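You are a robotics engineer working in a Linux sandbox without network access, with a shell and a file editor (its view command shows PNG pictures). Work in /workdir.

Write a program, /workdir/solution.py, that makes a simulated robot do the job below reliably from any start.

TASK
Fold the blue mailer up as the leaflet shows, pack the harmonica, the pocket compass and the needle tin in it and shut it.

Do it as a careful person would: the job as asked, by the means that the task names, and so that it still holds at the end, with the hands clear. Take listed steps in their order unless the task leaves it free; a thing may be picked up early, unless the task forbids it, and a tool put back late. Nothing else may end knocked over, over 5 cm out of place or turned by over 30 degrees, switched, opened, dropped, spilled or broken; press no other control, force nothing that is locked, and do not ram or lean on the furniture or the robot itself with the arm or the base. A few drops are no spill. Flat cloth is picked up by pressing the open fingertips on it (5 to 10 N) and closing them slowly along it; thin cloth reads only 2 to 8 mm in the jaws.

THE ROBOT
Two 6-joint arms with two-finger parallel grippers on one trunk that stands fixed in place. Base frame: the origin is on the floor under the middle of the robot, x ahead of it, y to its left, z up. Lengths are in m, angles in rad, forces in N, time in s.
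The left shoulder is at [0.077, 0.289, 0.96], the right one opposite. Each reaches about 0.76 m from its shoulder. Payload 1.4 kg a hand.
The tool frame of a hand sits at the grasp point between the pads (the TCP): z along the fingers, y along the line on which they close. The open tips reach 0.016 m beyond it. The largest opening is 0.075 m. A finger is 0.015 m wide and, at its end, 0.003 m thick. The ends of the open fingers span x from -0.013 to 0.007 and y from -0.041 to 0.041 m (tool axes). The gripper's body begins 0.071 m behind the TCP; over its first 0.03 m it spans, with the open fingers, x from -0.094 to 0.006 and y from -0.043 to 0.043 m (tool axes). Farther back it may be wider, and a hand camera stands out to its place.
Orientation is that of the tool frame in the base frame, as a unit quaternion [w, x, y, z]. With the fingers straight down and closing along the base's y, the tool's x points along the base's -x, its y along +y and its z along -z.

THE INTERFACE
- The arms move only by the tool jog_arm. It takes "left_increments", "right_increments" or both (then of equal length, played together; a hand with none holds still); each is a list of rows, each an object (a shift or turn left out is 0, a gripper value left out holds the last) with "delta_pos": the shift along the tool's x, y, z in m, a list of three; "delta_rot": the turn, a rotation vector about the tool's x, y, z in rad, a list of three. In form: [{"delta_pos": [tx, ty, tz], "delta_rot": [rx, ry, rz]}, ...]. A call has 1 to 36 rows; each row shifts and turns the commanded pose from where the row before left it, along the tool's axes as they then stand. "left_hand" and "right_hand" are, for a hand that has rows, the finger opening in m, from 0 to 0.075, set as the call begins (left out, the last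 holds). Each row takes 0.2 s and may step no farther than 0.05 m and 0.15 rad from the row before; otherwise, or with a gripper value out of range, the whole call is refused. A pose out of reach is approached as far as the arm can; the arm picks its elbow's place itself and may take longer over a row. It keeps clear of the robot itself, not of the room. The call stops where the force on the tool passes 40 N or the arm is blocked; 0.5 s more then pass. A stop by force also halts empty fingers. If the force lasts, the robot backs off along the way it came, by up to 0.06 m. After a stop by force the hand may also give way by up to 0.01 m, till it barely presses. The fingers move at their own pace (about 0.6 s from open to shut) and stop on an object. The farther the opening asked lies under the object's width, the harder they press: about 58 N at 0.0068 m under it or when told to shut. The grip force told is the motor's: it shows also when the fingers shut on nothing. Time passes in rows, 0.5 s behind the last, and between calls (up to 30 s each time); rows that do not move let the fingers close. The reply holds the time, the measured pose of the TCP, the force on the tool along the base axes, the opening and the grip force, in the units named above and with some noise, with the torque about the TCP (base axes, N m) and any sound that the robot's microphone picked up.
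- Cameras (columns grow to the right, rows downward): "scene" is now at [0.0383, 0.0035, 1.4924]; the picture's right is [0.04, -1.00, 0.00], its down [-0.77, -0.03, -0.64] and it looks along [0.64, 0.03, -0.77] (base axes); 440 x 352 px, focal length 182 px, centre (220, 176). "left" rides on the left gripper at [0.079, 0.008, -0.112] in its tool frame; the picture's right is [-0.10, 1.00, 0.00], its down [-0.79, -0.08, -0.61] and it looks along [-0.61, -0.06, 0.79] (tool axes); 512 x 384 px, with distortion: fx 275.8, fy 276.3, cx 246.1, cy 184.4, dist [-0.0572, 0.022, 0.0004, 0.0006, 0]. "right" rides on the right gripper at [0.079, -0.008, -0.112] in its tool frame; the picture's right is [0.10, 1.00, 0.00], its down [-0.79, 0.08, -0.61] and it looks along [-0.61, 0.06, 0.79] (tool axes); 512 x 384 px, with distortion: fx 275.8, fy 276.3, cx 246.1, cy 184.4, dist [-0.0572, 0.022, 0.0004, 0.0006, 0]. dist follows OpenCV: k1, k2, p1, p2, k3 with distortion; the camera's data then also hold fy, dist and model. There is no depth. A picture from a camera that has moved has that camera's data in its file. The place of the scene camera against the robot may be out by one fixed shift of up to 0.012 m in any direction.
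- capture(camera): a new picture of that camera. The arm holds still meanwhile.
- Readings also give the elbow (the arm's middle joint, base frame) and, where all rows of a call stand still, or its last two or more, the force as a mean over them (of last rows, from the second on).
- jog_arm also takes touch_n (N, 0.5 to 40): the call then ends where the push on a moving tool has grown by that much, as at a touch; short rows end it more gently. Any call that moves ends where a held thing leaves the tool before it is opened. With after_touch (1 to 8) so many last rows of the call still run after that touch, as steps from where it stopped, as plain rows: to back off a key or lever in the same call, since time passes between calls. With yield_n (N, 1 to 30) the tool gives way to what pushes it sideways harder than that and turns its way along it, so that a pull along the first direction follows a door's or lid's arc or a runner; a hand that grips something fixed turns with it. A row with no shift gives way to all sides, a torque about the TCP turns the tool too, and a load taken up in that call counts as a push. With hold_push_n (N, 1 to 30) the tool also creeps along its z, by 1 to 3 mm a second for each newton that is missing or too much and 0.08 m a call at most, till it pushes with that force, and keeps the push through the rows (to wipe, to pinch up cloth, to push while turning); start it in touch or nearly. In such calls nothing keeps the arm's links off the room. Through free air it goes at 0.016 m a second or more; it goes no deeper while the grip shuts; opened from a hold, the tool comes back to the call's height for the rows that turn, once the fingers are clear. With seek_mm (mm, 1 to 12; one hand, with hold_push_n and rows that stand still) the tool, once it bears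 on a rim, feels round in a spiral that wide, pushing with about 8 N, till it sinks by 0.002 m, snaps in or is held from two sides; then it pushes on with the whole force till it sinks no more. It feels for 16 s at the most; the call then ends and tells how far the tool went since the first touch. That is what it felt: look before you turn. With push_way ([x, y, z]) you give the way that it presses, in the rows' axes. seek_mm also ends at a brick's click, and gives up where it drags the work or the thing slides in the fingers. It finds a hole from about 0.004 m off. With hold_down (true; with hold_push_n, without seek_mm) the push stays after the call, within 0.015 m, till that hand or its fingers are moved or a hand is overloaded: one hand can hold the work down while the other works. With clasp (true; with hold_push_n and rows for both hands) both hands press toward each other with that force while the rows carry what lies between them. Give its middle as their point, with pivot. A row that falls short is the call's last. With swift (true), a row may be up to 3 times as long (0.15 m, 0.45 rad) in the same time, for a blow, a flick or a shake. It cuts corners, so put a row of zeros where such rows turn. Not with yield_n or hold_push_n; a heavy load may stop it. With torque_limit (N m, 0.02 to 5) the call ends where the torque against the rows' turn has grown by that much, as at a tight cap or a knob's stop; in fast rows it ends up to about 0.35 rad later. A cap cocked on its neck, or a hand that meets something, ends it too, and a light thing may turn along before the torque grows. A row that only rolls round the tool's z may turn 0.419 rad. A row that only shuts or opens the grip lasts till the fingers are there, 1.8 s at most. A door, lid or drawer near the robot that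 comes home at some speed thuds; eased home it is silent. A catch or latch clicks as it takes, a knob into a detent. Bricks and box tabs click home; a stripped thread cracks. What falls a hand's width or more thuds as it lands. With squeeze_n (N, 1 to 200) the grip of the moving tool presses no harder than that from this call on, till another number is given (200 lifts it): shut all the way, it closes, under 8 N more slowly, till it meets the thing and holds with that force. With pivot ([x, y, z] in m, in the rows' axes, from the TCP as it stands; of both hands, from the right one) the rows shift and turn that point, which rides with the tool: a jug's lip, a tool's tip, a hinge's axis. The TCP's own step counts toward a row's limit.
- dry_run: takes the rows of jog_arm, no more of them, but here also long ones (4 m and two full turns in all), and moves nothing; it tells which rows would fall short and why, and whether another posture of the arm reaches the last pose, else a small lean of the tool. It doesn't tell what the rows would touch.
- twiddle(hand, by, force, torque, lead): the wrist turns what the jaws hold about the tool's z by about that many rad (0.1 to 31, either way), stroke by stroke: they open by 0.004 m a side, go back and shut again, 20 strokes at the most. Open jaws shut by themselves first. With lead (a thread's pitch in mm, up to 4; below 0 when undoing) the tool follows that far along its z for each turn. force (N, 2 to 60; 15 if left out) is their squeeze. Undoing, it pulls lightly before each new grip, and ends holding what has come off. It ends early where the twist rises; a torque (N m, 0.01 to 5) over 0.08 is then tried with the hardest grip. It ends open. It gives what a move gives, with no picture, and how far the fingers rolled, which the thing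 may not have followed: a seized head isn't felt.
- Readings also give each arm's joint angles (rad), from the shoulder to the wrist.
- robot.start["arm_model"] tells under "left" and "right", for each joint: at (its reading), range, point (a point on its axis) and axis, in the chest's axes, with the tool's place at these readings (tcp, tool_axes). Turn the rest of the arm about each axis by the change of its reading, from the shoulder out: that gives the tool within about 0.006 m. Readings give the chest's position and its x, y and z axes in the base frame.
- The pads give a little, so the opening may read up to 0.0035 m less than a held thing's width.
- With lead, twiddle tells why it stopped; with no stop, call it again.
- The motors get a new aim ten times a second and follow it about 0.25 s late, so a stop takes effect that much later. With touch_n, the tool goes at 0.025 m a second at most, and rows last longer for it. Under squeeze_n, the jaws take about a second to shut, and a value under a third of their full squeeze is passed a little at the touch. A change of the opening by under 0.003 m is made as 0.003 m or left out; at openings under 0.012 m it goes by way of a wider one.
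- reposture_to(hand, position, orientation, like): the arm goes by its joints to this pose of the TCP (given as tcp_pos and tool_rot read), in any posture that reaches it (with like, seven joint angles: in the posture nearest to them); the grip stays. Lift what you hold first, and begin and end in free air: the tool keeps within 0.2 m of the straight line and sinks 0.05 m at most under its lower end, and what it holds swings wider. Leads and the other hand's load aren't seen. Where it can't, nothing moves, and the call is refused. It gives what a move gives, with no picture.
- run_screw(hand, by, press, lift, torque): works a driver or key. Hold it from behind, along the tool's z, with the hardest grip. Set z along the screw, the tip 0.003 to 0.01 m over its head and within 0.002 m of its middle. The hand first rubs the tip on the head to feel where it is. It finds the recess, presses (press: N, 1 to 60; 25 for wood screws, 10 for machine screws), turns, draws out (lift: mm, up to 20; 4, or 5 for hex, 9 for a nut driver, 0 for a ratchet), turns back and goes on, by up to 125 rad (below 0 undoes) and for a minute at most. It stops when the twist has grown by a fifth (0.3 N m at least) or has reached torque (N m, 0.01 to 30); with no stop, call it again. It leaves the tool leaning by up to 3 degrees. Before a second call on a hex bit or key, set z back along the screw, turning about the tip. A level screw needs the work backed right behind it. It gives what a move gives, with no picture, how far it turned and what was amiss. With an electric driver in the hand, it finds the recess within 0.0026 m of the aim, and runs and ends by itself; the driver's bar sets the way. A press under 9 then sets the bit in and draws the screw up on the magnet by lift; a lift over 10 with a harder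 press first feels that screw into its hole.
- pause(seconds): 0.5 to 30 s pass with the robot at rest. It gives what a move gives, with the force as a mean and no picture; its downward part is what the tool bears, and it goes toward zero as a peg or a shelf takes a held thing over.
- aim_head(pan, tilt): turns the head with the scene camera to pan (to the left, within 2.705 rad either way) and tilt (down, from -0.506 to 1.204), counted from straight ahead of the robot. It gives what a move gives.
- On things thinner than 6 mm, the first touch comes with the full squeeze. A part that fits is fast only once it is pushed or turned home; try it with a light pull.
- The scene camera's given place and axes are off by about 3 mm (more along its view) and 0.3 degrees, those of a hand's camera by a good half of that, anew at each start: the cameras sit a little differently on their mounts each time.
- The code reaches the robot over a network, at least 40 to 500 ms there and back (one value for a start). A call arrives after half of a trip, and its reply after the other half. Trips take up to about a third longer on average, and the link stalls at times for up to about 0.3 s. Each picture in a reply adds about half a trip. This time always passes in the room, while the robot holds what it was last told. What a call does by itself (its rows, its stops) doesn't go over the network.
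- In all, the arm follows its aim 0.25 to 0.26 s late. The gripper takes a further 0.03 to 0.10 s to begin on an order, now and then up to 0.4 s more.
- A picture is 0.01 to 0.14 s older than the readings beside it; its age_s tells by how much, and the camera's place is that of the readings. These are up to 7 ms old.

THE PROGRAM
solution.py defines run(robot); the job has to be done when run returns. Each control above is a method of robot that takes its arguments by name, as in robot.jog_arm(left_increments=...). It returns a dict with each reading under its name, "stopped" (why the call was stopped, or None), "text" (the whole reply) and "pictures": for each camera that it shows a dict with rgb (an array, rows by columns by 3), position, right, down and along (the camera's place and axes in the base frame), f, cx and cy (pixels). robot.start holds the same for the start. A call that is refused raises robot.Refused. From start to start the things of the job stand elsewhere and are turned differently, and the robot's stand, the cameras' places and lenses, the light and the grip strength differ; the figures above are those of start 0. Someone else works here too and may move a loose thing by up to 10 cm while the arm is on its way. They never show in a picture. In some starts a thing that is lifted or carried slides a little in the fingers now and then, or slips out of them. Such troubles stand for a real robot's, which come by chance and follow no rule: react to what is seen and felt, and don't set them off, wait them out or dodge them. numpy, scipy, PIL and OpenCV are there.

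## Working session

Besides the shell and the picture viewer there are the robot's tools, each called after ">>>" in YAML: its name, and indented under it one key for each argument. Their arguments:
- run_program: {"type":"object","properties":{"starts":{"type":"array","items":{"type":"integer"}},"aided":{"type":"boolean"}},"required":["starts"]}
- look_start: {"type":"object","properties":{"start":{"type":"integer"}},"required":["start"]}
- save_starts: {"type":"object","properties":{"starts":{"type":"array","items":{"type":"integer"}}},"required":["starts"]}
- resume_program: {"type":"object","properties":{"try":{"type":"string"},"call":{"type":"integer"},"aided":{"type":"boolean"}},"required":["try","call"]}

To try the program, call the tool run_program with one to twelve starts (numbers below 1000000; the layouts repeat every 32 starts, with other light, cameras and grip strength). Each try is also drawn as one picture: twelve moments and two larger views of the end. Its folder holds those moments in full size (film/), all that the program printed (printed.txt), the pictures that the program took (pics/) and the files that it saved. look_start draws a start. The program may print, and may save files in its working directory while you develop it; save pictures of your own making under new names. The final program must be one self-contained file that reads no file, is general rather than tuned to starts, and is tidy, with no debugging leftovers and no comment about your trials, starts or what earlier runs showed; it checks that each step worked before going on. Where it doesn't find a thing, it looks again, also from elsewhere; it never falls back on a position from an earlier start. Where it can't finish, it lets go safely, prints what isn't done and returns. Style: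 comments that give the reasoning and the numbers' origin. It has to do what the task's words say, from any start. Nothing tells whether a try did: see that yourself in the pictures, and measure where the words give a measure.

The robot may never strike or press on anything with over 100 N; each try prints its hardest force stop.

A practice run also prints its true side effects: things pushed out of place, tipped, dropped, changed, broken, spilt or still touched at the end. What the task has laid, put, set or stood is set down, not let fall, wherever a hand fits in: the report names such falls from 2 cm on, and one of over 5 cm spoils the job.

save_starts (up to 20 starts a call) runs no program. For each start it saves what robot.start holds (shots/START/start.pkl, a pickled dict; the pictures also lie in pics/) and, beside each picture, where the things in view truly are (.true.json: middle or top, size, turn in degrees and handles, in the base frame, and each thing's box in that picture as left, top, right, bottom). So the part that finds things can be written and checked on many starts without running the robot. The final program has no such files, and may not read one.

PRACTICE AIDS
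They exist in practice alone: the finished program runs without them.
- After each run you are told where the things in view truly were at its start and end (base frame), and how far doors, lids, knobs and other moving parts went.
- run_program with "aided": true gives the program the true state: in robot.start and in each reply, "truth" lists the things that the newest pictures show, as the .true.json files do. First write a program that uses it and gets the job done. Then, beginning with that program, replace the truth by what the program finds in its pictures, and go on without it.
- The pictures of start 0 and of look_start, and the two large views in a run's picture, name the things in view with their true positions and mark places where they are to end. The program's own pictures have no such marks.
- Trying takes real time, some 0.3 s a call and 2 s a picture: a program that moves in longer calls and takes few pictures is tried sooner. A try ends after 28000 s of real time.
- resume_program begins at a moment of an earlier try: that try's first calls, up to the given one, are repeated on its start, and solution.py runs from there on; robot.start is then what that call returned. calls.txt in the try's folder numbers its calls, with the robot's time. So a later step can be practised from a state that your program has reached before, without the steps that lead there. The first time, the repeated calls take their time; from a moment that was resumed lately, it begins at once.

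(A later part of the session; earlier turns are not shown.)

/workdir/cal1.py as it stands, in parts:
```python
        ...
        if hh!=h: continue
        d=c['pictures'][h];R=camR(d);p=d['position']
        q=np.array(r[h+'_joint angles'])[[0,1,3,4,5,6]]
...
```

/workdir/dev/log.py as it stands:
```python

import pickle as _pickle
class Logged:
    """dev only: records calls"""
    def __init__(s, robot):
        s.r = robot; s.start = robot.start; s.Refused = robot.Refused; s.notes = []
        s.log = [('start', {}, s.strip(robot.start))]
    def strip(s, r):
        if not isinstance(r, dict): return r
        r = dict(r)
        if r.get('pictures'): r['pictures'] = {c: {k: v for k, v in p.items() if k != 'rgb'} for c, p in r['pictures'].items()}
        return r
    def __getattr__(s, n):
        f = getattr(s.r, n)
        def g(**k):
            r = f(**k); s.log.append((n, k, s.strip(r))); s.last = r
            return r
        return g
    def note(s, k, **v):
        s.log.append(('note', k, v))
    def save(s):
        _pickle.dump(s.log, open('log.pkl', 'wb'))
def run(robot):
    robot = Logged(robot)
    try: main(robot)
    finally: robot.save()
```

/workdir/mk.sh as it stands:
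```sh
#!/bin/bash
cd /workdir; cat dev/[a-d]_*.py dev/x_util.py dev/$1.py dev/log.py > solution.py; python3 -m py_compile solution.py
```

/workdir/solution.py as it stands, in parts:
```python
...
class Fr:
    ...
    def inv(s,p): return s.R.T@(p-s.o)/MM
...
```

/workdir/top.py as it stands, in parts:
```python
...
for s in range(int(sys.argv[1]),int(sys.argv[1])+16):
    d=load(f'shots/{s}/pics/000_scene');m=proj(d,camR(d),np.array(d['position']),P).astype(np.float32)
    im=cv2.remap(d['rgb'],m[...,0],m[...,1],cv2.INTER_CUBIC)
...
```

View /workdir/v/a.png

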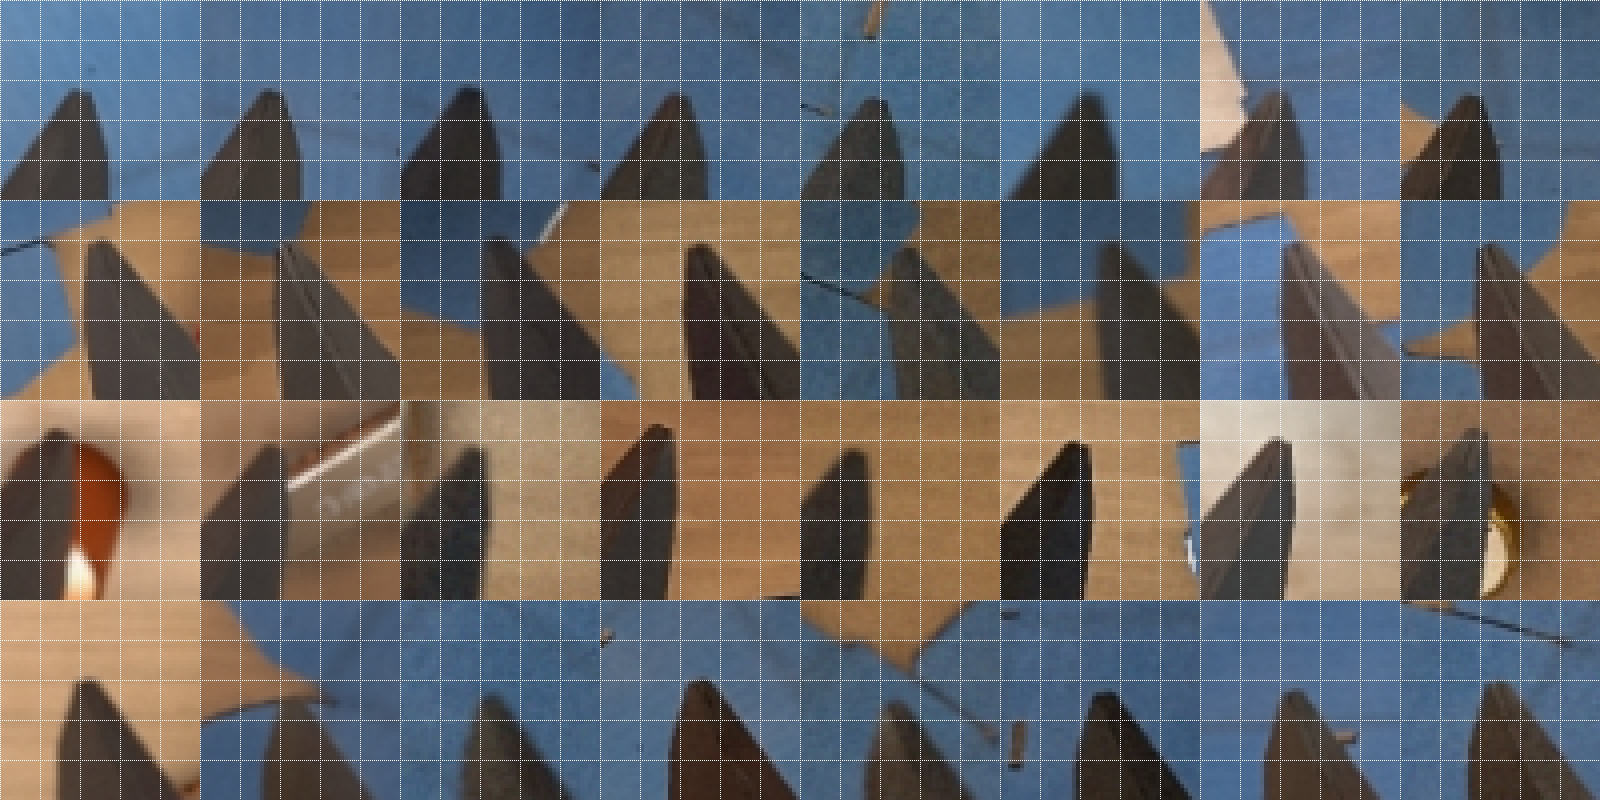

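```bash
cd /workdir && mkdir -p old && cp -r dev old/dev1 && cat > dev/a_base.py <<'EOF'
import numpy as np
import cv2
from scipy.ndimage import map_coordinates
from scipy.spatial.transform import Rotation

MM = 0.001
DEG = np.pi / 180
UP = np.array([0.0, 0.0, 1.0])
DOWN = np.diag([-1.0, 1.0, -1.0])   # fingers down, the hand's camera toward the robot
TABLE = 0.74


class Trouble(Exception):
    """A step has failed in a way that the program can't mend."""


def turn(axis, angle):
    """Rotation matrix about a unit axis (Rodrigues)."""
    x, y, z = axis
    k = np.array([[0, -z, y], [z, 0, -x], [-y, x, 0]])
    return np.eye(3) + np.sin(angle) * k + (1 - np.cos(angle)) * k @ k


def rot_x(deg):
    return turn((1, 0, 0), deg * DEG)


def rot_y(deg):
    return turn((0, 1, 0), deg * DEG)


def rot_z(deg):
    return turn((0, 0, 1), deg * DEG)


def rot_of(vec):
    angle = np.linalg.norm(vec)
    return turn(vec / angle, angle) if angle > 1e-12 else np.eye(3)


def vec_of(rot):
    if np.trace(rot) > 2.9999:
        return np.array([rot[2, 1] - rot[1, 2], rot[0, 2] - rot[2, 0], rot[1, 0] - rot[0, 1]]) / 2
    return cv2.Rodrigues(np.ascontiguousarray(rot))[0].ravel()


def rot_of_quat(q):
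    return Rotation.from_quat([q[1], q[2], q[3], q[0]]).as_matrix()


def unit(v):
    v = np.asarray(v, float)
    return v / np.linalg.norm(v, axis=-1, keepdims=True)


def wrap(deg):
    return (deg + 180) % 360 - 180


def cross(a, b):
    return a[..., [1, 2, 0]] * b[..., [2, 0, 1]] - a[..., [2, 0, 1]] * b[..., [1, 2, 0]]


class Chain:
    """Kinematics of one arm from robot.start['arm_model']."""
    MOVING = [0, 1, 3, 4, 5, 6]   # the third of the seven listed joints has no range

    def __init__(self, start, hand):
        model = start['arm_model'][hand]
        chest = np.array(start['chest position'])
        self.at = np.array(model['at'])[self.MOVING]
        self.low, self.high = np.array(model['range'])[self.MOVING].T
        self.point = np.array(model['point'])[self.MOVING] + chest
        self.axis = unit(np.array(model['axis'])[self.MOVING])
        self.tcp = np.array(model['tcp']) + chest
        self.rot = Rotation.from_matrix(np.array(model['tool_axes']).T).as_matrix()

    def links(self, q):
        rot, shift, points, axes = np.eye(3), np.zeros(3), [], []
        for point, axis, angle in zip(self.point, self.axis, q - self.at):
            points.append(rot @ point + shift)
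            axes.append(rot @ axis)
            step = turn(axis, angle)
            shift = shift + rot @ (point - step @ point)
            rot = rot @ step
        return rot @ self.tcp + shift, rot @ self.rot, np.array(points), np.array(axes)

    def pose(self, q):
        return self.links(q)[:2]

    def jacobian(self, q, tip=np.zeros(3)):
        """How a point of the tool shifts, and the tool turns, with each joint."""
        pos, rot, points, axes = self.links(q)
        return np.vstack([cross(axes, pos + rot @ tip - points).T, axes.T])

    def solve(self, pos, rot, q, margin=0.0, rounds=30):
        """Joint angles for a pose, from q on, and the miss in m (a turn counts 0.2 m a rad)."""
        for _ in range(rounds):
            p, r, points, axes = self.links(q)
            miss = np.r_[pos - p, 0.2 * vec_of(rot @ r.T)]
            if np.linalg.norm(miss) < 5e-5:
                break
            jac = np.vstack([cross(axes, p - points).T, 0.2 * axes.T])
            step = np.linalg.solve(jac.T @ jac + 5e-5 * np.eye(6), jac.T @ miss)
            step *= min(1.0, 0.5 / np.abs(step).max())
            q = np.clip(q + step, self.low + margin, self.high - margin)
        return q, np.linalg.norm(miss)

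    def posture(self, pos, rot, margin=0.0):
        """As solve, but from scratch: elbow up, the arm turned toward where the wrist has to be."""
        wrist = pos + rot @ np.array([-0.044, 0.0, -0.166]) - self.point[0]
        q = np.array([np.arctan2(wrist[1], wrist[0]) * self.axis[0, 2], 0.6, 1.7, 0.7, np.pi / 2, 0.0])
        _, r, _, axes = self.links(q)
        spin = vec_of(rot @ r.T)
        q[5] = np.clip(spin @ axes[5], self.low[5], self.high[5])
        return self.solve(pos, rot, q, margin)
EOF
cat > dev/b_arm.py <<'EOF'


def hand_balls(opening, side):
    """The hand as balls (x, y, z, radius in m, tool axes): fingers, slide, motors, camera on its rod."""
    balls = []
    for y in (-1, 1):
        for x, z, r in ((1, 11, 3), (-2, 2, 5), (-12, -6, 4), (-2, -12, 7), (-24, -17, 6), (-4, -28, 9), (-20, -32, 9),
                        (-38, -33, 8), (-5, -48, 11), (-28, -50, 11), (-50, -50, 11), (-70, -54, 11), (-85, -58, 10)):
            balls.append((x, y * (opening / MM / 2 + r * 0.9), z, r))
        balls += [(x, 32 * y, -76, 15) for x in (-16, -44, -72)]
    balls += [(-12, 0, -76, 16), (-76, 0, -76, 16)] + [(-44, 0, z, 32) for z in (-95, -125, -155, -185)]
    balls += [(x, 6 * side, -122, 8) for x in (0, 20, 40, 60)] + [(89, 9 * side, -125, 23)]
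    return np.array(balls) * MM


def room_between(a, b):
    return (np.linalg.norm(a[:, None, :3] - b[None, :, :3], axis=2) - a[:, None, 3] - b[None, :, 3]).min()


class Arm:
    """One arm: what it reads, what it was told, and how both differ from where it truly is."""
    STIFFNESS = np.array([80.0, 80.0, 80.0, 10.0, 10.0, 10.0])      # N m / rad
    FRICTION = np.array([0.25, 1.25, 0.7, 0.6, 0.6, 0.55]) * DEG

    def __init__(self, start, hand):
        self.hand = hand
        self.side = 1 if hand == 'left' else -1
        self.chain = Chain(start, hand)
        self.offset = np.zeros(6)
        self.read(start)
        self.band = np.array([-self.FRICTION, self.FRICTION])
        self.opening = self.gap
        self.anchor()

    def read(self, reply):
        q = np.array(reply[self.hand + '_joint angles'])[Chain.MOVING]
        self.read_pos = np.array(reply[self.hand + '_tcp_pos'])
        self.read_rot = rot_of_quat(reply[self.hand + '_tool_rot'])
        self.q = self.chain.solve(self.read_pos, self.read_rot, q, rounds=3)[0]
        self.gap = reply[self.hand + '_finger_gap']
        self.force = np.array(reply[self.hand + '_ft_force'])
        self.grip = reply[self.hand + '_gripper_force']

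    def anchor(self):
        self.told = self.read_pos.copy(), self.read_rot.copy()
        self.q_aim = self.q.copy()
        self.lead = np.zeros(6)
        self.push = np.zeros(6)
        self.tip = np.zeros(3)

    def pose(self, q=None, tip=np.zeros(3)):
        pos, rot = self.chain.pose((self.q if q is None else q) + self.offset)
        return pos + rot @ tip, rot

    def lag(self):
        """Shift and turn that would take the working point from where it is to where it is aimed."""
        (pos, rot), (aim_pos, aim_rot) = self.pose(tip=self.tip), self.pose(self.q_aim, self.tip)
        return np.r_[aim_pos - pos, vec_of(aim_rot @ rot.T)]

    def lacking(self, *ways):
        """The further push along these ways (unit shifts or turns) that would make up the lag along them."""
        ways = np.array([np.r_[way, np.zeros(6 - len(way))] for way in ways])
        jac = ways @ self.chain.jacobian(self.q, self.tip)
        return np.linalg.solve(jac / self.STIFFNESS @ jac.T, ways @ self.lag())

    def balls(self, q=None, opening=None):
        """The hand, wrist and forearm as balls in the base frame."""
        pos, rot, points, _ = self.chain.links((self.q_aim if q is None else q) + self.offset)
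        hand = hand_balls(self.opening if opening is None else opening, self.side)
        hand[:, :3] = hand[:, :3] @ rot.T + pos
        links = [np.r_[points[4], 0.036], np.r_[points[3], 0.042]]
        links += [np.r_[points[3] + s * (points[2] - points[3]), 0.045] for s in (0.25, 0.5)]
        return np.vstack([hand, links])

    def posture(self, pos, rot, tip=np.zeros(3), near=None):
        """Joint readings that put a point of the tool at a true pose."""
        tcp = pos - rot @ tip
        q, miss = self.chain.posture(tcp, rot) if near is None else self.chain.solve(tcp, rot, near + self.offset)
        if miss > 2 * MM:
            raise Trouble('the %s hand cannot reach %s (%.0f mm)' % (self.hand, np.round(pos, 3), miss / MM))
        return q - self.offset

    def learn(self, before):
        """A joint that has just slid in free air rests at the edge of its friction: note how far that lags."""
        moved, lag = self.q - before, self.wanted() - self.q
        for j in np.nonzero(np.abs(moved) > 0.12 * DEG)[0]:
            self.band[int(moved[j] > 0), j] = lag[j]
        half = np.clip((self.band[1] - self.band[0]) / 2, 0.5 * self.FRICTION, 2 * self.FRICTION)
        self.band = self.band.mean(0) + np.array([-half, half])

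    def wanted(self):
        torque = self.chain.jacobian(self.q_aim, self.tip).T @ self.push
        return np.clip(self.q_aim + self.lead + torque / self.STIFFNESS, self.chain.low + 0.01, self.chain.high - 0.01)

    def row(self):
        pos, rot = self.chain.pose(self.wanted())
        old_pos, old_rot = self.told
        shift, spin = old_rot.T @ (pos - old_pos), vec_of(old_rot.T @ rot)
        part = min(1.0, 0.049 / max(np.linalg.norm(shift), 1e-9), 0.148 / max(np.linalg.norm(spin), 1e-9))
        shift, spin = shift * part, spin * part
        self.told = old_pos + old_rot @ shift, old_rot @ rot_of(spin)
        return {'delta_pos': shift.tolist(), 'delta_rot': spin.tolist()}

    def step(self, q, push, tip):
        self.lead = np.clip(self.lead + 6 * (q - self.q_aim), *self.band)
        self.q_aim, self.push, self.tip = q, push, tip
        return self.row()


class Way:
    """A path for a point of the tool (mm, tool axes), with the push (N, N m) that it is to exert on the way."""

    def __init__(self, arm, tip=(0, 0, 0), speed=0.03):
        self.arm, self.speed = arm, speed
        self.tip = np.array(tip) * MM
        self.q, self.push = arm.q_aim, arm.push
        self.pos, self.rot = arm.pose(self.q, self.tip)
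        self.steps = []

    def to(self, pos=None, rot=None, push=None, speed=None, rows=1):
        pos = self.pos if pos is None else np.asarray(pos, float)
        rot = self.rot if rot is None else rot
        push = self.push if push is None else np.r_[push, np.zeros(6 - len(push))]
        speed = speed or self.speed
        spin = vec_of(self.rot.T @ rot)
        n = int(np.ceil(max(rows, np.linalg.norm(pos - self.pos) / speed, np.linalg.norm(spin) / min(0.11, 10 * speed))))
        for s in np.arange(1, n + 1) / n:
            self.q = self.arm.posture(self.pos + s * (pos - self.pos), self.rot @ rot_of(s * spin), self.tip, self.q)
            self.steps.append((self.q, self.push + s * (push - self.push), self.tip))
        self.pos, self.rot, self.push = pos, rot, push
        return self

    def by(self, shift, **more):
        return self.to(self.pos + shift, **more)

    def swing(self, pos, rot):
        """Through free air by the joints, which can't run into a joint's limit on the way."""
        q = self.arm.posture(pos, rot, self.tip)
        poses = [self.arm.pose(self.q + s * (q - self.q)) for s in np.linspace(0, 1, 7)]
        pace = max(max(np.linalg.norm(b[0] - a[0]) / 0.035, np.linalg.norm(vec_of(a[1].T @ b[1])) / 0.115)
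                   for a, b in zip(poses, poses[1:]))
        n = int(np.ceil(6 * pace + 1e-6))
        self.push = np.zeros(6)
        self.steps += [(self.q + s * (q - self.q), self.push, self.tip) for s in np.arange(1, n + 1) / n]
        self.q, self.pos, self.rot = q, np.asarray(pos, float), rot
        return self


class Body:
    def __init__(self, robot):
        self.robot = robot
        self.left, self.right = self.arms = Arm(robot.start, 'left'), Arm(robot.start, 'right')
        self.heard = ''

    def other(self, arm):
        return self.right if arm is self.left else self.left

    def send(self, rows, openings=None, **options):
        args = {arm.hand + '_increments': r for arm, r in rows.items()}
        for arm, opening in (openings or {}).items():
            args[arm.hand + '_hand'] = arm.opening = float(opening)
        reply = self.reply = self.robot.jog_arm(**args, **options)
        for arm in self.arms:
            arm.read(reply)
        for line in reply['text'].split('\n'):
            if not line.startswith(('t:', 'left_', 'right_', 'chest', 'head', 'left joints', 'right joints')):
                print('   >>', reply['t'], line)
        if 'out of reach' in reply['text']:
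            raise Trouble('a row fell short')
        if reply['stopped']:
            for arm in rows:
                arm.anchor()
        return reply['stopped']

    def follow(self, *ways, openings=None, **options):
        count = max(len(way.steps) for way in ways)
        for first in range(0, count, 36):
            rows, least = {way.arm: [] for way in ways}, 1.0
            for i in range(first, min(first + 36, count)):
                for way in ways:
                    rows[way.arm].append(way.arm.step(*way.steps[min(i, len(way.steps) - 1)]))
                least = min(least, room_between(self.left.balls(), self.right.balls()))
            if least < 0.015:
                print('   !! hands near: %.0f mm' % (least / MM))
            if least < 0:
                raise Trouble('the hands would meet')
            stopped = self.send(rows, openings, **options)
            openings = None
            if stopped:
                return stopped

    def rest(self, *arms, rows=1, opening=None, **options):
        openings = None if opening is None else {arm: opening for arm in arms}
        return self.send({arm: [arm.row() for _ in range(rows)] for arm in arms}, openings, **options)

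    def settle(self, *arms, within=1.0 * MM, rounds=4):
        """In free air: nudge each joint across its friction until the hand is where it was aimed."""
        self.rest(*arms)
        for _ in range(rounds):
            before = {}
            for arm in arms:
                lag = arm.lag()
                if np.linalg.norm(lag[:3]) < within and np.linalg.norm(lag[3:]) < 1.2 * DEG:
                    continue
                miss, behind = arm.q_aim - arm.q, arm.wanted() - arm.q
                lever = np.linalg.norm(arm.chain.jacobian(arm.q, arm.tip)[:3], axis=0) + 0.03
                for j in np.nonzero(np.abs(miss) * lever > 0.4 * within)[0]:
                    way = int(miss[j] > 0)
                    if (behind[j] - arm.band[way, j]) * miss[j] > 0:
                        arm.band[way, j] = behind[j]
                    arm.lead[j] = arm.band[way, j]
                before[arm] = arm.q
            if not before:
                break
            self.rest(*before, rows=2)
            for arm, q in before.items():
                arm.learn(q)
EOF
cat > dev/c_box.py <<'EOF'


CARD = 3.0   # mm; the creases lie in the middle of this thickness


class Panel:
    """A piece of the blank as it lies flat (mm): its crease, the way from there outward, and its outline.

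    The outline starts and ends on the crease. u runs from the front wall to the lid, v to the left, w up."""

    def __init__(self, name, parent, outward, outline):
        self.name, self.parent = name, parent
        self.outline = np.c_[np.array(outline, float), np.zeros(len(outline))]
        self.outward = np.array([*outward, 0.0])
        self.axis = cross(self.outward, UP)
        self.hinge = (self.outline[0] + self.outline[-1]) / 2 + UP * CARD / 2


def blank_panels():
    def both_halves(half, mirror):
        return half + [(u * mirror[0], v * mirror[1]) for u, v in half[::-1]]

    def across_v(half):
        return both_halves(half, (1, -1))

    def across_u(half, side):
        return both_halves([(u, v * side) for u, v in half], (-1, 1))

    panels = [
        Panel('floor', None, (1, 0), across_v([(-51.5, 88.3), (51.5, 88.3)])),
        Panel('front wall', 'floor', (-1, 0), across_v([(-51.5, 85), (-114.3, 85), (-114.3, 11), (-105, 5)])),
        Panel('back wall', 'floor', (1, 0), across_v([(51.5, 85), (114.4, 85)])),
        Panel('lid', 'back wall', (1, 0), across_v([(114.4, 77), (214.1, 77)])),
        Panel('tuck flap', 'lid', (1, 0),
              across_v([(214.1, 72.4), (250.9, 72.4), (259.8, 69.9), (266.8, 63.9), (271.2, 54.5)]))]
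    ear = [(54.5, 85), (54.5, 129), (57.5, 132.4), (96.7, 132.5), (111, 107.7), (112.5, 85)]
    wing = [(116.5, 77), (117, 85), (124.7, 98.6), (135.3, 111.5), (148.6, 123.2), (160.7, 131.3), (189, 130.8), (207.9, 77)]
    for hand, side in (('left', 1), ('right', -1)):
        out = (0, side)
        panels += [
            Panel(hand + ' front ear', 'front wall', out, [(-u, v * side) for u, v in ear]),
            Panel(hand + ' back ear', 'back wall', out, [(u, v * side) for u, v in ear]),
            Panel(hand + ' outer wall', 'floor', out, across_u([(52.7, 88.3), (52.7, 151.3)], side)),
            Panel(hand + ' wall top', hand + ' outer wall', out, across_u([(48.8, 151.3), (48.8, 158.1)], side)),
            Panel(hand + ' inner wall', hand + ' wall top', out, across_u([(48.8, 158.1), (45.7, 219.6)], side)),
            Panel(hand + ' lid wing', 'lid', out, [(u, v * side) for u, v in wing])]
    return {panel.name: panel for panel in panels}


PANELS = blank_panels()
CREASES = list(PANELS)[1:]


def carries(crease, name):
    """Whether a panel moves when this crease folds."""
    return name is not None and (name == crease or carries(crease, PANELS[name].parent))


class Mailer:
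    """Where the mailer's floor lies (m, degrees) and how far each crease is folded (degrees)."""

    def __init__(self, x, y, yaw, folds=None):
        self.x, self.y, self.yaw = x, y, yaw
        self.folds = dict.fromkeys(CREASES, 0.0)
        self.folds.update(folds or {})

    def folded(self, folds):
        return Mailer(self.x, self.y, self.yaw, {**self.folds, **folds})

    def frame(self, name='floor'):
        """Turn and shift that take a panel from the flat drawing (in m) to the base frame."""
        panel = PANELS[name]
        if panel.parent is None:
            return rot_z(self.yaw), np.array([self.x, self.y, TABLE])
        rot, shift = self.frame(panel.parent)
        fold = turn(panel.axis, self.folds[name] * DEG)
        return rot @ fold, shift + rot @ (panel.hinge - fold @ panel.hinge) * MM

    def point(self, flat, name='floor'):
        rot, shift = self.frame(name)
        return np.asarray(flat, float) * MM @ rot.T + shift

    def way(self, flat, name='floor'):
        return np.asarray(flat, float) @ self.frame(name)[0].T

    def local(self, point, name='floor'):
        rot, shift = self.frame(name)
        return (point - shift) @ rot / MM

    def room(self, balls, names=PANELS):
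        """The least gap (m) between these balls and each of the panels."""
        gaps = {}
        for name in names:
            local = self.local(balls[:, :3], name)
            outline = PANELS[name].outline[:, :2].astype(np.float32)
            beside = np.array([max(0.0, -cv2.pointPolygonTest(outline, (u, v), True)) for u, v, _ in local])
            above = np.maximum(np.abs(local[:, 2] - CARD / 2) - CARD / 2, 0)
            gaps[name] = (np.hypot(beside, above) * MM - balls[:, 3]).min()
        return gaps
EOF
cat > dev/d_see.py <<'EOF'


class Camera:
    """A camera, and by what shift and turn (its own axes) it sits otherwise than it is told to."""

    def __init__(self, start, name, arm=None):
        self.name, self.arm = name, arm
        self.error = np.zeros(6)
        self.doubt = np.array([1.2 * MM] * 3 + [0.2 * DEG] * 3 if arm else [8 * MM] * 3 + [0.4 * DEG] * 3)
        if arm:
            pos, rot = View.told_pose(start['pictures'][name])
            self.mount = arm.read_rot.T @ (pos - arm.read_pos), arm.read_rot.T @ rot


class View:
    """A picture with its camera's pose."""

    def __init__(self, camera, picture):
        self.camera = camera
        self.rgb = np.asarray(picture['rgb'])
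        self.size = np.array(self.rgb.shape[1::-1])
        self.focal = np.array([picture['f'], picture.get('fy', picture['f'])])
        self.centre = np.array([picture['cx'], picture['cy']])
        self.dist = picture.get('dist', np.zeros(5))
        red, _, blue = np.moveaxis(self.rgb.astype(np.float32), 2, 0)
        self.blueness = (blue - red) / (blue + red + 20)   # card about +0.3, wood -0.3, the hands 0, in light or shade
        self.told = self.told_pose(picture)
        if camera.arm:
            rot = self.told[1] @ camera.mount[1].T
            self.q = camera.arm.chain.solve(self.told[0] - rot @ camera.mount[0], rot, camera.arm.q)[0]
        self.slack = np.zeros(6)   # play in the joints, different in each picture
        self.marks = None
        self.place()

    @staticmethod
    def told_pose(picture):
        axes = np.array([picture['right'], picture['down'], picture['along']]).T
        return np.array(picture['position']), Rotation.from_matrix(axes).as_matrix()

    def place(self):
        pos, rot = self.told
        if self.camera.arm:
            pos, rot = self.camera.arm.pose(self.q, self.camera.mount[0])
            rot = rot @ self.camera.mount[1]
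        error = self.camera.error + self.slack
        self.pos, self.rot = pos + rot @ error[:3], rot @ rot_of(error[3:])

    def project(self, points):
        """Pixels of points in the base frame; those behind the lens or far outside land far outside."""
        local = (points - self.pos) @ self.rot
        depth = np.maximum(local[..., 2], 0.005)
        x, y = local[..., 0] / depth, local[..., 1] / depth
        k1, k2, p1, p2, _ = self.dist
        r2 = np.minimum(x * x + y * y, 2.0)
        gain = 1 + k1 * r2 + k2 * r2 * r2
        xy = np.clip(x * y, -1, 1)
        bent = np.stack([x * gain + 2 * p1 * xy + p2 * (r2 + 2 * np.minimum(x * x, 2)),
                         y * gain + 2 * p2 * xy + p1 * (r2 + 2 * np.minimum(y * y, 2))], -1)
        return bent * self.focal + self.centre

    def from_above(self, image, middle, half, step, height, outside=0):
        """The image laid onto a level plane: rows run along x and columns along y, around a middle."""
        span = np.arange(-round(half / step), round(half / step) + 1) * step
        x, y = np.meshgrid(middle[0] + span, middle[1] + span, indexing='ij')
        pixels = self.project(np.stack([x, y, np.full_like(x, height)], -1)).astype(np.float32)
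        return cv2.remap(image, pixels[..., 0], pixels[..., 1], cv2.INTER_LINEAR, borderValue=outside)

    def shadow(self, mailer):
        """The pixels that the mailer would cover."""
        mask = np.zeros(self.size[::-1], np.uint8)
        for name, panel in PANELS.items():
            ends = np.roll(panel.outline, -1, axis=0)
            rim = np.concatenate([np.linspace(a, b, 4, endpoint=False) for a, b in zip(panel.outline, ends)])
            pixels = self.project(mailer.point(np.vstack([rim, rim + UP * CARD]), name))
            cv2.fillConvexPoly(mask, cv2.convexHull(np.round(np.clip(pixels, -3e3, 3e3) * 8).astype(np.int32)), 1, shift=3)
        return mask


def rim_points():
    """Points every 4 mm along the cut edges of the blank: panel, place, way along the edge, way outward."""
    rows = []
    for index, panel in enumerate(PANELS.values()):
        for a, b in zip(panel.outline, panel.outline[1:]):
            length, along = np.linalg.norm(b - a), unit(b - a)
            outward = cross(along, UP)
            outward *= np.sign(outward @ (a - panel.outline.mean(0)))
            if panel.parent and length > 9:
                rows += [np.r_[index, a + s * along, along, outward] for s in np.linspace(3, length - 3, int(length / 4))]
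    rows = np.array(rows)
    return rows[:, 0].astype(int), rows[:, 1:4], rows[:, 4:7], rows[:, 7:]


RIM_PANEL, RIM_PLACE, RIM_ALONG, RIM_OUTWARD = rim_points()
RIM_MOVED = np.array([[carries(crease, name) for crease in CREASES] for name in PANELS])[RIM_PANEL]


def rim_frames(mailer):
    rots, shifts = (np.array(part)[RIM_PANEL] for part in zip(*(mailer.frame(name) for name in PANELS)))
    return rots, shifts


def mark_edges(view, mailer, reach):
    """Find, within reach (px) of where the model puts it, each bit of the outline that stands out against wood."""
    rots, shifts = rim_frames(mailer)
    place, along, outward = (np.einsum('nij,nj->ni', rots, part) for part in (RIM_PLACE * MM, RIM_ALONG, RIM_OUTWARD))
    sight, face = view.pos - place - shifts, rots[:, :, 2]
    # Of the card's two faces, the outline belongs to the far one where the cut edge is seen, else to the near one.
    upper = ((sight * face).sum(1) > 0) != ((sight * outward).sum(1) > 0)
    flat = RIM_PLACE + UP * np.where(upper, CARD - 0.2, 0.2)[:, None]
    points = np.einsum('nij,nj->ni', rots, flat * MM) + shifts
    pixels = view.project(points)
    normals = unit(view.project(points + along * MM) - pixels + 1e-9)[:, ::-1] * [1, -1]
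    beyond = view.project(points + (outward + face * np.where(upper, 1, -1)[:, None]) * MM) - pixels
    normals *= np.sign((normals * beyond).sum(1))[:, None]

    def sample(image, offsets, order):
        at = pixels[:, None] + offsets[None, :, None] * normals[:, None]
        return map_coordinates(image, [at[..., 1], at[..., 0]], order=order, cval=0)

    free = (sample(view.shadow(mailer), np.array([2.5, 4.5]), 0) == 0).all(1) & ((points - view.pos) @ view.rot[:, 2] > 0.03)
    free &= (np.abs(pixels - view.size / 2) < view.size / 2 - 4).all(1)
    offsets = np.arange(-reach - 3, reach + 3.1, 0.5)
    blue = sample(view.blueness, offsets, 1)
    drop = np.where((blue[:, :-12] > 0.1) & (blue[:, 12:] < -0.08), blue[:, 4:-8] - blue[:, 8:-4], 0)
    best = (drop * np.exp(-0.5 * (offsets[6:-6] / reach) ** 2)).argmax(1)
    weight = np.where(np.abs(np.arange(drop.shape[1]) - best[:, None]) <= 3, np.maximum(drop, 0), 0)
    found = pixels + normals * ((weight @ offsets[6:-6]) / (weight.sum(1) + 1e-9))[:, None]
    seen = np.nonzero(free & (drop.max(1) > 0.12))[0]
    view.marks = seen, flat[seen], found[seen], normals[seen]


def fit(mailer, views, doubts, prior, spread, slack=1.0, calibrate=False, rounds=3):
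    """Move and fold the mailer until its outline lies on the views' marks (robust Gauss-Newton).

    doubts: how far x, y, yaw and each crease may be from the prior. spread: the miss (px) at which a mark counts half.
    slack: a factor on the play allowed to each picture's pose. With calibrate, the joints' zeros and the cameras'
    mounts are fitted too. Returns the doubts that remain."""
    def state(m):
        return np.array([m.x, m.y, m.yaw, *m.folds.values()])

    cameras = list(dict.fromkeys(view.camera for view in views)) if calibrate else []
    for _ in range(rounds):
        away, sigma = [state(mailer) - state(prior)], [doubts]
        for camera in cameras:
            away += [camera.error, camera.arm.offset if camera.arm else np.zeros(6)]
            sigma += [camera.doubt, np.full(6, 2 * DEG)]
        away += [view.slack for view in views]
        sigma += [np.array([0.6 * MM] * 3 + [0.15 * DEG] * 3) * slack] * len(views)
        away, sigma = np.concatenate(away), np.concatenate(sigma) + 1e-9
        normal, pull = np.eye(len(away)), -away / sigma
        rots, shifts = rim_frames(mailer)
        axes = np.array([UP] + [mailer.way(PANELS[name].axis, name) for name in CREASES])
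        pivots = np.array([mailer.point((0, 0, 0))] + [mailer.point(PANELS[name].hinge, name) for name in CREASES])
        for index, view in enumerate(views):
            seen, flat, found, normals = view.marks
            points = np.einsum('nij,nj->ni', rots[seen], flat * MM) + shifts[seen]
            pixels = view.project(points)
            miss = ((found - pixels) * normals).sum(1)
            slope = np.stack([((view.project(points + 1e-5 * e) - pixels) * normals).sum(1) / 1e-5 for e in np.eye(3)], 1)

            def turning(axes, pivots):
                return cross(points, slope) @ axes.T - slope @ cross(axes, pivots).T

            jac = np.zeros((len(seen), len(away)))
            jac[:, :2] = slope[:, :2]
            jac[:, 2:len(doubts)] = turning(axes, pivots) * DEG
            jac[:, 3:len(doubts)] *= RIM_MOVED[seen]
            by_camera = -np.c_[slope @ view.rot, turning(view.rot.T, np.tile(view.pos, (3, 1)))]
            first = len(doubts) + 12 * len(cameras) + 6 * index
            jac[:, first:first + 6] = by_camera
            if calibrate:
                first, arm = len(doubts) + 12 * cameras.index(view.camera), view.camera.arm
                jac[:, first:first + 6] = by_camera
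                if arm:
                    _, _, joints, joint_axes = arm.chain.links(view.q + arm.offset)
                    jac[:, first + 6:first + 12] = -turning(joint_axes, joints)
            # Neighbouring marks share their errors, so each counts as if it were good to 1 px only.
            weight = 1 / (1 + (miss / spread) ** 2)
            jac *= sigma
            normal += jac.T @ (jac * weight[:, None])
            pull += jac.T @ (weight * miss)
            view.miss = miss
        step = np.linalg.solve(normal, pull) * sigma
        mailer.x, mailer.y, mailer.yaw, *folds = state(mailer) + step[:len(doubts)]
        mailer.folds = dict(zip(CREASES, folds))
        rest = iter(step[len(doubts):].reshape(-1, 6))
        for camera in cameras:
            camera.error, offset = camera.error + next(rest), next(rest)
            if camera.arm:
                camera.arm.offset = camera.arm.offset + offset
        for view in views:
            view.slack = view.slack + next(rest)
            view.place()
    return (np.sqrt(np.diag(np.linalg.inv(normal))) * sigma)[:len(doubts)]


def doubts_of(shift=0.0, yaw=0.0, fold=0.0, creases=None):
    return np.array([shift, shift, yaw] + [(creases or {}).get(name, fold) for name in CREASES])


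def search_flat(view, middle, half, yaws):
    """The flat blank's best match in a view laid onto the table, and the share of it that is seen blue there."""
    step, size = 5 * MM, 56
    blue = view.from_above(np.clip(view.blueness / 0.2, -1, 1), middle, half + size * step, step, TABLE + 2 * MM)
    best = None
    for yaw in yaws:
        shape = np.zeros((2 * size + 1,) * 2, np.uint8)
        for panel in PANELS.values():
            corners = (panel.outline * MM @ rot_z(yaw).T)[:, 1::-1] / step + size
            cv2.fillPoly(shape, [np.round(corners * 8).astype(np.int32)], 1, shift=3)
        pattern = 2 * shape.astype(np.float32) - cv2.dilate(shape, np.ones((7, 7), np.uint8))
        _, score, _, (column, row) = cv2.minMaxLoc(cv2.matchTemplate(blue, pattern, cv2.TM_CCORR))
        if best is None or score > best[0]:
            share = (blue[row:row + len(shape), column:column + len(shape)][shape > 0] > 0.5).mean()
            centre = np.array(middle) + (np.array([row, column]) - (len(blue) - len(shape)) / 2) * step
            best = score, Mailer(*centre, yaw), share
    return best[1:]


def align(view, mailer):
    """Mark the flat blank's outline in a view whose camera may be centimetres and degrees from where it is read."""
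    seen, _ = search_flat(view, (mailer.x, mailer.y), 0.08, mailer.yaw + np.arange(-12, 13, 2))
    spin = rot_z(mailer.yaw - seen.yaw)
    pos = mailer.point((0, 0, 0)) + spin @ (view.pos - seen.point((0, 0, 0)))
    view.slack = np.r_[view.rot.T @ (pos - view.pos), vec_of(view.rot.T @ spin @ view.rot)]
    view.place()
    for reach in (14, 9, 5, 3):
        mark_edges(view, mailer, reach)
        fit(mailer, [view], doubts_of(), mailer, reach / 4, slack=30)
    view.slack = np.zeros(6)
    view.place()


def calibrate(mailer, views):
    prior = mailer.folded({})
    for spread in (30, 8, 2):
        fit(mailer, views, doubts_of(0.02, 3), prior, spread, calibrate=True, rounds=2)
    for view in views:
        mark_edges(view, mailer, 3)
    fit(mailer, views, doubts_of(0.02, 3), prior, 0.6, calibrate=True)
EOF
cat > dev/x_util.py <<'EOF'

np.set_printoptions(precision=2,suppress=True,linewidth=200)
def C(a): return np.cos(a*DEG)
def S(a): return np.sin(a*DEG)
def show(arm,tag='',M=None):
    p,R=arm.pose(tip=arm.tip);Q=M.frame()[0].T if M else np.eye(3);lag=arm.lag()
    print(tag,arm.hand[0],'at',M.local(p) if M else p*1000,'lag',Q@lag[:3]*1000,Q@lag[3:]/DEG,'push',Q@arm.push[:3],'F',Q@arm.force,'gap %.1f'%(arm.gap*1000))
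def tfolds(r): return {t['name'][12:]:t['now'] for t in r.get('truth',[]) if 'now' in t}
def ang(r,*names):
    T={''.join(w[0] for w in k.split()):v for k,v in tfolds(r).items()}
    m=[t for t in r.get('truth',[]) if t['name']=='blue mailer']
    return ' '.join('%s=%s'%(n,T.get(n)) for n in (names or T))+(' | %s %s %s'%(m[0]['centre'],m[0]['yaw'],m[0]['tilt']) if m else '')
def tmailer(r,M):
    m=[t for t in r['truth'] if t['name']=='blue mailer'][0]
    y=(m['yaw']+90-M.yaw+90)%180-90+M.yaw
    return Mailer(m['centre'][0],m['centre'][1],y,{**M.folds,**tfolds(r)})
def overlay(view,M,name=None,k=2):
    im=cv2.resize(view.rgb[:,:,::-1].copy(),None,fx=k,fy=k,interpolation=cv2.INTER_CUBIC)
    for n,p in PANELS.items():
        e=np.roll(p.outline,-1,axis=0)
        rim=np.concatenate([np.linspace(a,b,6,endpoint=False) for a,b in zip(p.outline,e)])
        px=view.project(M.point(rim+UP*CARD/2,n))
        cv2.polylines(im,[np.round((np.clip(px,-3e3,3e3)+.5)*k*8-4).astype(np.int32)],True,(0,255,255),1,cv2.LINE_AA,3)
    if view.marks is not None:
        for p in view.marks[2]: cv2.circle(im,tuple(np.round((p+.5)*k*8-4).astype(int).tolist()),10,(0,0,255),-1,cv2.LINE_AA,3)
    if view.camera.arm: im=im[::-1,::-1].copy()
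    if name: cv2.imwrite(name,im)
    return im
EOF
cat > dev/e8.py <<'EOF'
def looking(target, dist, azimuth, elevation, roll, camera):
    """Tool pose whose camera looks at target from that direction."""
    along=-np.array([C(elevation)*C(azimuth),C(elevation)*S(azimuth),S(elevation)])
    right=unit(cross(UP,along));down=cross(along,right)
    rot=np.array([right,down,along]).T@rot_z(roll)
    tool=rot@camera.mount[1].T
    return target-along*dist-tool@camera.mount[0],tool
def main(robot):
    B=Body(robot);L,R=B.left,B.right
    cams={a:Camera(robot.start,a.hand,a) for a in B.arms};head=Camera(robot.start,'scene')
    def look(c): 
        r=robot.capture(camera=c.name);return View(c,r['pictures'][c.name])
    def ready(a): return Way(a).swing(np.array([0.30,0.36*a.side,0.97]),rot_z(-15*a.side)@DOWN)
    B.follow(ready(L),ready(R));B.settle(L,R)
    robot.aim_head(pan=0.0,tilt=1.05)
    sv=look(head)
    M,share=search_flat(sv,(0.43,0.0),0.3,np.arange(-180,180,4));print(M.x,M.y,M.yaw,share)
    P=M.folded({})
    for reach in(4,3,2):
        mark_edges(sv,M,reach);fit(M,[sv],doubts_of(.02,5),P,reach/4,slack=0)
    print(M.x,M.y,M.yaw,ang(B.reply));overlay(sv,M,'o_scene.png')
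    views=[sv];mid=M.point((45,0,0))
    for a in B.arms:
        s=a.side
        for (x,y,z,yaw,pitch,lean) in[(0.32,0.14,0.93,-35,0,0),(0.26,0.05,0.88,-15,10,0),(0.30,0.0,0.90,0,20,25),(0.42,0.16,0.90,-80,10,0),(0.50,0.14,0.90,-110,0,-20),(0.36,0.20,0.84,-60,25,0),(0.30,-0.05,0.95,20,10,30)]:
            rot=rot_x(-lean*s)@rot_z(yaw*s)@rot_y(-pitch)@DOWN
            pos=np.array([x+(mid[0]-0.47)*.5,y*s+mid[1]*.5,z])
            try: w=Way(a).swing(pos,rot)
            except Trouble as e: print(e);continue
            B.follow(w);B.settle(a,within=3*MM,rounds=1)
            v=look(cams[a]);align(v,M);views.append(v);print(a.hand,a.q/DEG,len(v.miss),'%.2f'%np.median(np.abs(v.miss)))
        B.follow(ready(a))
    calibrate(M,views)
    print(M.x,M.y,M.yaw,ang(B.reply))
    for a in B.arms: print(a.offset/DEG,cams[a].error*[1000,1000,1000,57,57,57],a.band/DEG)
    print(head.error*[1000,1000,1000,57,57,57])
    for i,v in enumerate(views):
        print(len(v.miss),'%.2f'%np.median(np.abs(v.miss)),v.slack*[1000,1000,1000,57,57,57]);overlay(v,M,'o_%02d.png'%i,1)
EOF
./mk.sh e8
```

```text
(no output)
```

>>> run_program:
  starts: [0]
  aided: true

```text
start 0: the program ran to its end; ended at 61 s after 50 calls; force stops 0; side effects: none; picture: runs/015_start0/film.png
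truly, at the start (base frame, m): blue mailer middle [0.397, 0.024, 0.741], turned -75.0 degrees; harmonica middle [0.457, -0.278, 0.748], turned -58.0 degrees; blue mailer inside top [0.401, 0.025, 0.743], turned -75.0 degrees; pocket compass middle [0.553, -0.219, 0.748], turned 12.0 degrees; needle tin middle [0.441, 0.24, 0.748], turned -14.0 degrees; blue mailer left front ear middle [0.29, 0.106, 0.741], turned to -0.0 degrees (shut 90.0, open 0.0); blue mailer left outer wall middle [0.365, 0.14, 0.741], turned to -0.0 degrees (shut 90.0, open 0.0); blue mailer left wall top middle [0.356, 0.173, 0.741], turned to -0.0 degrees (shut 90.0, open 0.0); blue mailer front wall middle [0.317, 0.002, 0.741], turned to 0.0 degrees (shut 90.0, open 0.0); blue mailer left inner wall middle [0.347, 0.206, 0.741], turned to -0.0 degrees (shut 90.0, open 0.0); blue mailer left back ear middle [0.447, 0.149, 0.741], turned to 0.0 degrees (shut 90.0, open 0.0); blue mailer back wall middle [0.477, 0.046, 0.741], turned to -0.0 degrees (shut 90.0, open 0.0); blue mailer right front ear middle [0.346, -0.101, 0.741], turned to -0.0 degrees (shut 90.0, open 0.0); blue mailer right outer wall middle [0.428, -0.092, 0.741], turned to -0.0 degrees (shut 90.0, open 0.0); copper shield can middle [0.405, -0.57, 0.773], turned -90.0 degrees; blue mailer left lid wing middle [0.529, 0.164, 0.741], turned to 0.0 degrees (shut 90.0, open 0.0)
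truly, at the end (base frame, m): blue mailer middle [0.397, 0.024, 0.741], turned -75.0 degrees; harmonica middle [0.457, -0.278, 0.748], turned -58.0 degrees; blue mailer inside top [0.401, 0.025, 0.743], turned -75.0 degrees; pocket compass middle [0.553, -0.219, 0.748], turned 12.0 degrees; needle tin middle [0.441, 0.24, 0.748], turned -14.0 degrees; blue mailer left inner wall middle [0.347, 0.206, 0.741], turned to -0.0 degrees (shut 90.0, open 0.0); blue mailer left wall top middle [0.356, 0.173, 0.741], turned to -0.0 degrees (shut 90.0, open 0.0); copper shield can middle [0.405, -0.57, 0.773], turned -90.0 degrees; blue mailer left outer wall middle [0.365, 0.14, 0.741], turned to -0.0 degrees (shut 90.0, open 0.0); blue mailer right inner wall middle [0.447, -0.158, 0.741], turned to -0.0 degrees (shut 90.0, open 0.0); blue mailer left front ear middle [0.29, 0.106, 0.741], turned to -0.0 degrees (shut 90.0, open 0.0); blue mailer left back ear middle [0.447, 0.149, 0.741], turned to 0.0 degrees (shut 90.0, open 0.0); blue mailer right front ear middle [0.346, -0.101, 0.741], turned to -0.0 degrees (shut 90.0, open 0.0); blue mailer right wall top middle [0.438, -0.126, 0.741], turned to -0.0 degrees (shut 90.0, open 0.0); silvered amplifier tube middle [0.527, -0.582, 0.79], turned -90.0 degrees; blue mailer right outer wall middle [0.428, -0.092, 0.741], turned to -0.0 degrees (shut 90.0, open 0.0)
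truly, parts that move: blue mailer left front ear turns from 90 (shut) to 0 (open) degrees: -0 at the start, -0 to -0 on the way, -0 at the end; blue mailer left outer wall turns from 90 (shut) to 0 (open) degrees: -0 at the start, -0 to -0 on the way, -0 at the end; blue mailer left wall top turns from 90 (shut) to 0 (open) degrees: -0 at the start, -0 to -0 on the way, -0 at the end; blue mailer front wall turns from 90 (shut) to 0 (open) degrees: 0 at the start, 0 to 0 on the way, 0 at the end; blue mailer left inner wall turns from 90 (shut) to 0 (open) degrees: -0 at the start, -0 to -0 on the way, -0 at the end; blue mailer left back ear turns from 90 (shut) to 0 (open) degrees: 0 at the start, 0 to 0 on the way, 0 at the end; blue mailer back wall turns from 90 (shut) to 0 (open) degrees: -0 at the start, -0 to -0 on the way, -0 at the end; blue mailer right front ear turns from 90 (shut) to 0 (open) degrees: -0 at the start, -0 to -0 on the way, -0 at the end
0.4 0.025 16 0.8971878515185602
0.39963341742806846 0.026893548512390078 15.376231346978551 liw=-0.0 lwt=-0.0 low=-0.0 riw=-0.0 lfe=-0.0 lbe=0.0 rfe=-0.0 rwt=-0.0 row=-0.0 | [0.397, 0.024, 0.741] -75.0 0
left [ 30.61  13.85 100.78  65.71  89.92  -4.67] 180 0.06
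left [ 49.31  10.31 116.21  45.66  95.7   33.7 ] 193 0.08
left [ 44.58   2.38 126.2   20.63  87.78  49.59] 258 0.07
left [ 21.24  22.94  94.29  57.38  81.52 -58.34] 275 0.06
left [ 29.87  55.23  48.98  87.47 107.19 -78.56] 189 0.07
left [ 11.43   6.3  131.81  24.7   71.41 -45.76] 303 0.06
left [ 45.15   9.62 107.47  36.66  78.76  69.88] 238 0.07
right [36.08 17.42 95.77 66.78 89.9   0.7 ] 261 0.11
right [ 53.89  16.09 108.69  47.86  96.14  37.92] 255 0.15
right [ 49.64   8.05 119.61  21.32  90.15  53.64] 292 0.08
right [ 26.54  25.51  90.16  58.17  82.08 -52.85] 244 0.05
the right hand cannot reach [ 0.49 -0.12  0.9 ] (71 mm)
right [ 19.33   7.22 131.14  22.36  74.15 -38.18] 225 0.10
right [ 49.5   14.33 101.57  37.12  80.74  73.97] 310 0.06
0.3908644631668966 0.018979158688971706 14.500882954151523 liw=-0.0 lwt=-0.0 low=-0.0 riw=-0.0 lfe=-0.0 rfe=-0.0 lbe=0.0 rwt=-0.0 row=-0.0 | [0.397, 0.024, 0.741] -75.0 0
[-0.13 -0.09  0.98  0.16 -1.75  0.9 ] [ 0.16  0.23 -1.55 -0.14  0.24  0.16] [[-0.25 -0.41 -1.15 -0.58 -0.6  -0.55]
 [ 0.45  1.07 -0.03  1.16  0.69  0.46]]
[-1.18  0.35  0.42  2.56 -0.12  2.04] [ 0.14  1.37  0.51 -0.29  0.03  0.03] [[-0.25 -1.01 -0.57 -0.4  -0.6  -0.4 ]
 [ 0.25  0.62  0.68  0.49  0.65  0.49]]
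[ 3.97  4.91 -8.14 -0.16  0.29  0.57]
345 0.09 [ 0.02  0.03 -0.05 -0.02  0.04  0.08]
181 0.06 [-0.27  0.14 -0.04 -0.15 -0.06 -0.15]
192 0.09 [-0.16 -0.16  0.24  0.08  0.06 -0.07]
258 0.08 [-0.29 -0.7  -0.55  0.17 -0.12  0.37]
276 0.08 [-0.66  1.04 -0.53 -0.05  0.02  0.04]
189 0.05 [ 0.49 -0.34  0.09  0.08  0.3  -0.28]
303 0.08 [ 0.59 -0.09 -0.4  -0.12 -0.15  0.02]
238 0.06 [ 0.34  0.17  0.8  -0.08  0.08  0.16]
261 0.16 [ 0.28  0.41 -0.04 -0.2   0.06  0.11]
257 0.12 [-0.14 -0.4   0.77  0.04 -0.08  0.12]
291 0.07 [ 0.03 -0.69 -0.56  0.16  0.11 -0.23]
243 0.06 [ 0.11  0.52 -0.54 -0.02 -0.01  0.01]
225 0.15 [-0.16 -0.1   0.35  0.03  0.05  0.02]
309 0.06 [-0.07  0.61  0.16 -0.19 -0.11 -0.01]
```

```bash
cd /workdir && d=$(ls -d runs/* | sort -V | tail -1); cat $d/printed.txt; ls $d; cat mont.py
```

```text
0.4 0.025 16 0.8971878515185602
0.39963341742806846 0.026893548512390078 15.376231346978551 liw=-0.0 lwt=-0.0 low=-0.0 riw=-0.0 lfe=-0.0 lbe=0.0 rfe=-0.0 rwt=-0.0 row=-0.0 | [0.397, 0.024, 0.741] -75.0 0
left [ 30.61  13.85 100.78  65.71  89.92  -4.67] 180 0.06
left [ 49.31  10.31 116.21  45.66  95.7   33.7 ] 193 0.08
left [ 44.58   2.38 126.2   20.63  87.78  49.59] 258 0.07
left [ 21.24  22.94  94.29  57.38  81.52 -58.34] 275 0.06
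left [ 29.87  55.23  48.98  87.47 107.19 -78.56] 189 0.07
left [ 11.43   6.3  131.81  24.7   71.41 -45.76] 303 0.06
left [ 45.15   9.62 107.47  36.66  78.76  69.88] 238 0.07
right [36.08 17.42 95.77 66.78 89.9   0.7 ] 261 0.11
right [ 53.89  16.09 108.69  47.86  96.14  37.92] 255 0.15
right [ 49.64   8.05 119.61  21.32  90.15  53.64] 292 0.08
right [ 26.54  25.51  90.16  58.17  82.08 -52.85] 244 0.05
the right hand cannot reach [ 0.49 -0.12  0.9 ] (71 mm)
right [ 19.33   7.22 131.14  22.36  74.15 -38.18] 225 0.10
right [ 49.5   14.33 101.57  37.12  80.74  73.97] 310 0.06
0.3908644631668966 0.018979158688971706 14.500882954151523 liw=-0.0 lwt=-0.0 low=-0.0 riw=-0.0 lfe=-0.0 rfe=-0.0 lbe=0.0 rwt=-0.0 row=-0.0 | [0.397, 0.024, 0.741] -75.0 0
[-0.13 -0.09  0.98  0.16 -1.75  0.9 ] [ 0.16  0.23 -1.55 -0.14  0.24  0.16] [[-0.25 -0.41 -1.15 -0.58 -0.6  -0.55]
 [ 0.45  1.07 -0.03  1.16  0.69  0.46]]
[-1.18  0.35  0.42  2.56 -0.12  2.04] [ 0.14  1.37  0.51 -0.29  0.03  0.03] [[-0.25 -1.01 -0.57 -0.4  -0.6  -0.4 ]
 [ 0.25  0.62  0.68  0.49  0.65  0.49]]
[ 3.97  4.91 -8.14 -0.16  0.29  0.57]
345 0.09 [ 0.02  0.03 -0.05 -0.02  0.04  0.08]
181 0.06 [-0.27  0.14 -0.04 -0.15 -0.06 -0.15]
192 0.09 [-0.16 -0.16  0.24  0.08  0.06 -0.07]
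258 0.08 [-0.29 -0.7  -0.55  0.17 -0.12  0.37]
276 0.08 [-0.66  1.04 -0.53 -0.05  0.02  0.04]
189 0.05 [ 0.49 -0.34  0.09  0.08  0.3  -0.28]
303 0.08 [ 0.59 -0.09 -0.4  -0.12 -0.15  0.02]
238 0.06 [ 0.34  0.17  0.8  -0.08  0.08  0.16]
261 0.16 [ 0.28  0.41 -0.04 -0.2   0.06  0.11]
257 0.12 [-0.14 -0.4   0.77  0.04 -0.08  0.12]
291 0.07 [ 0.03 -0.69 -0.56  0.16  0.11 -0.23]
243 0.06 [ 0.11  0.52 -0.54 -0.02 -0.01  0.01]
225 0.15 [-0.16 -0.1   0.35  0.03  0.05  0.02]
309 0.06 [-0.07  0.61  0.16 -0.19 -0.11 -0.01]
calls.txt
film
film.png
log.pkl
o_00.png
o_01.png
o_02.png
o_03.png
o_04.png
o_05.png
o_06.png
o_07.png
o_08.png
o_09.png
o_10.png
o_11.png
o_12.png
o_13.png
o_scene.png
pics
printed.txt
solution.py
import sys
from PIL import Image, ImageDraw
import os
out=sys.argv[1]; cols=int(sys.argv[2]); sc=float(sys.argv[3]); fs=sys.argv[4:]
ims=[]
for f in fs:
    m=Image.open(f).convert('RGB')
    if ('left' in f or 'right' in f) and 'pics' in f: m=m.rotate(180)
    m=m.resize((int(m.width*sc),int(m.height*sc)),Image.LANCZOS)
    ImageDraw.Draw(m).text((3,3),os.path.basename(f),fill=(255,255,0))
    ims.append(m)
w=max(m.width for m in ims);h=max(m.height for m in ims)
W=Image.new('RGB',(w*cols,h*((len(ims)+cols-1)//cols)))
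for i,m in enumerate(ims): W.paste(m,(i%cols*w,i//cols*h))
W.save(out)
```

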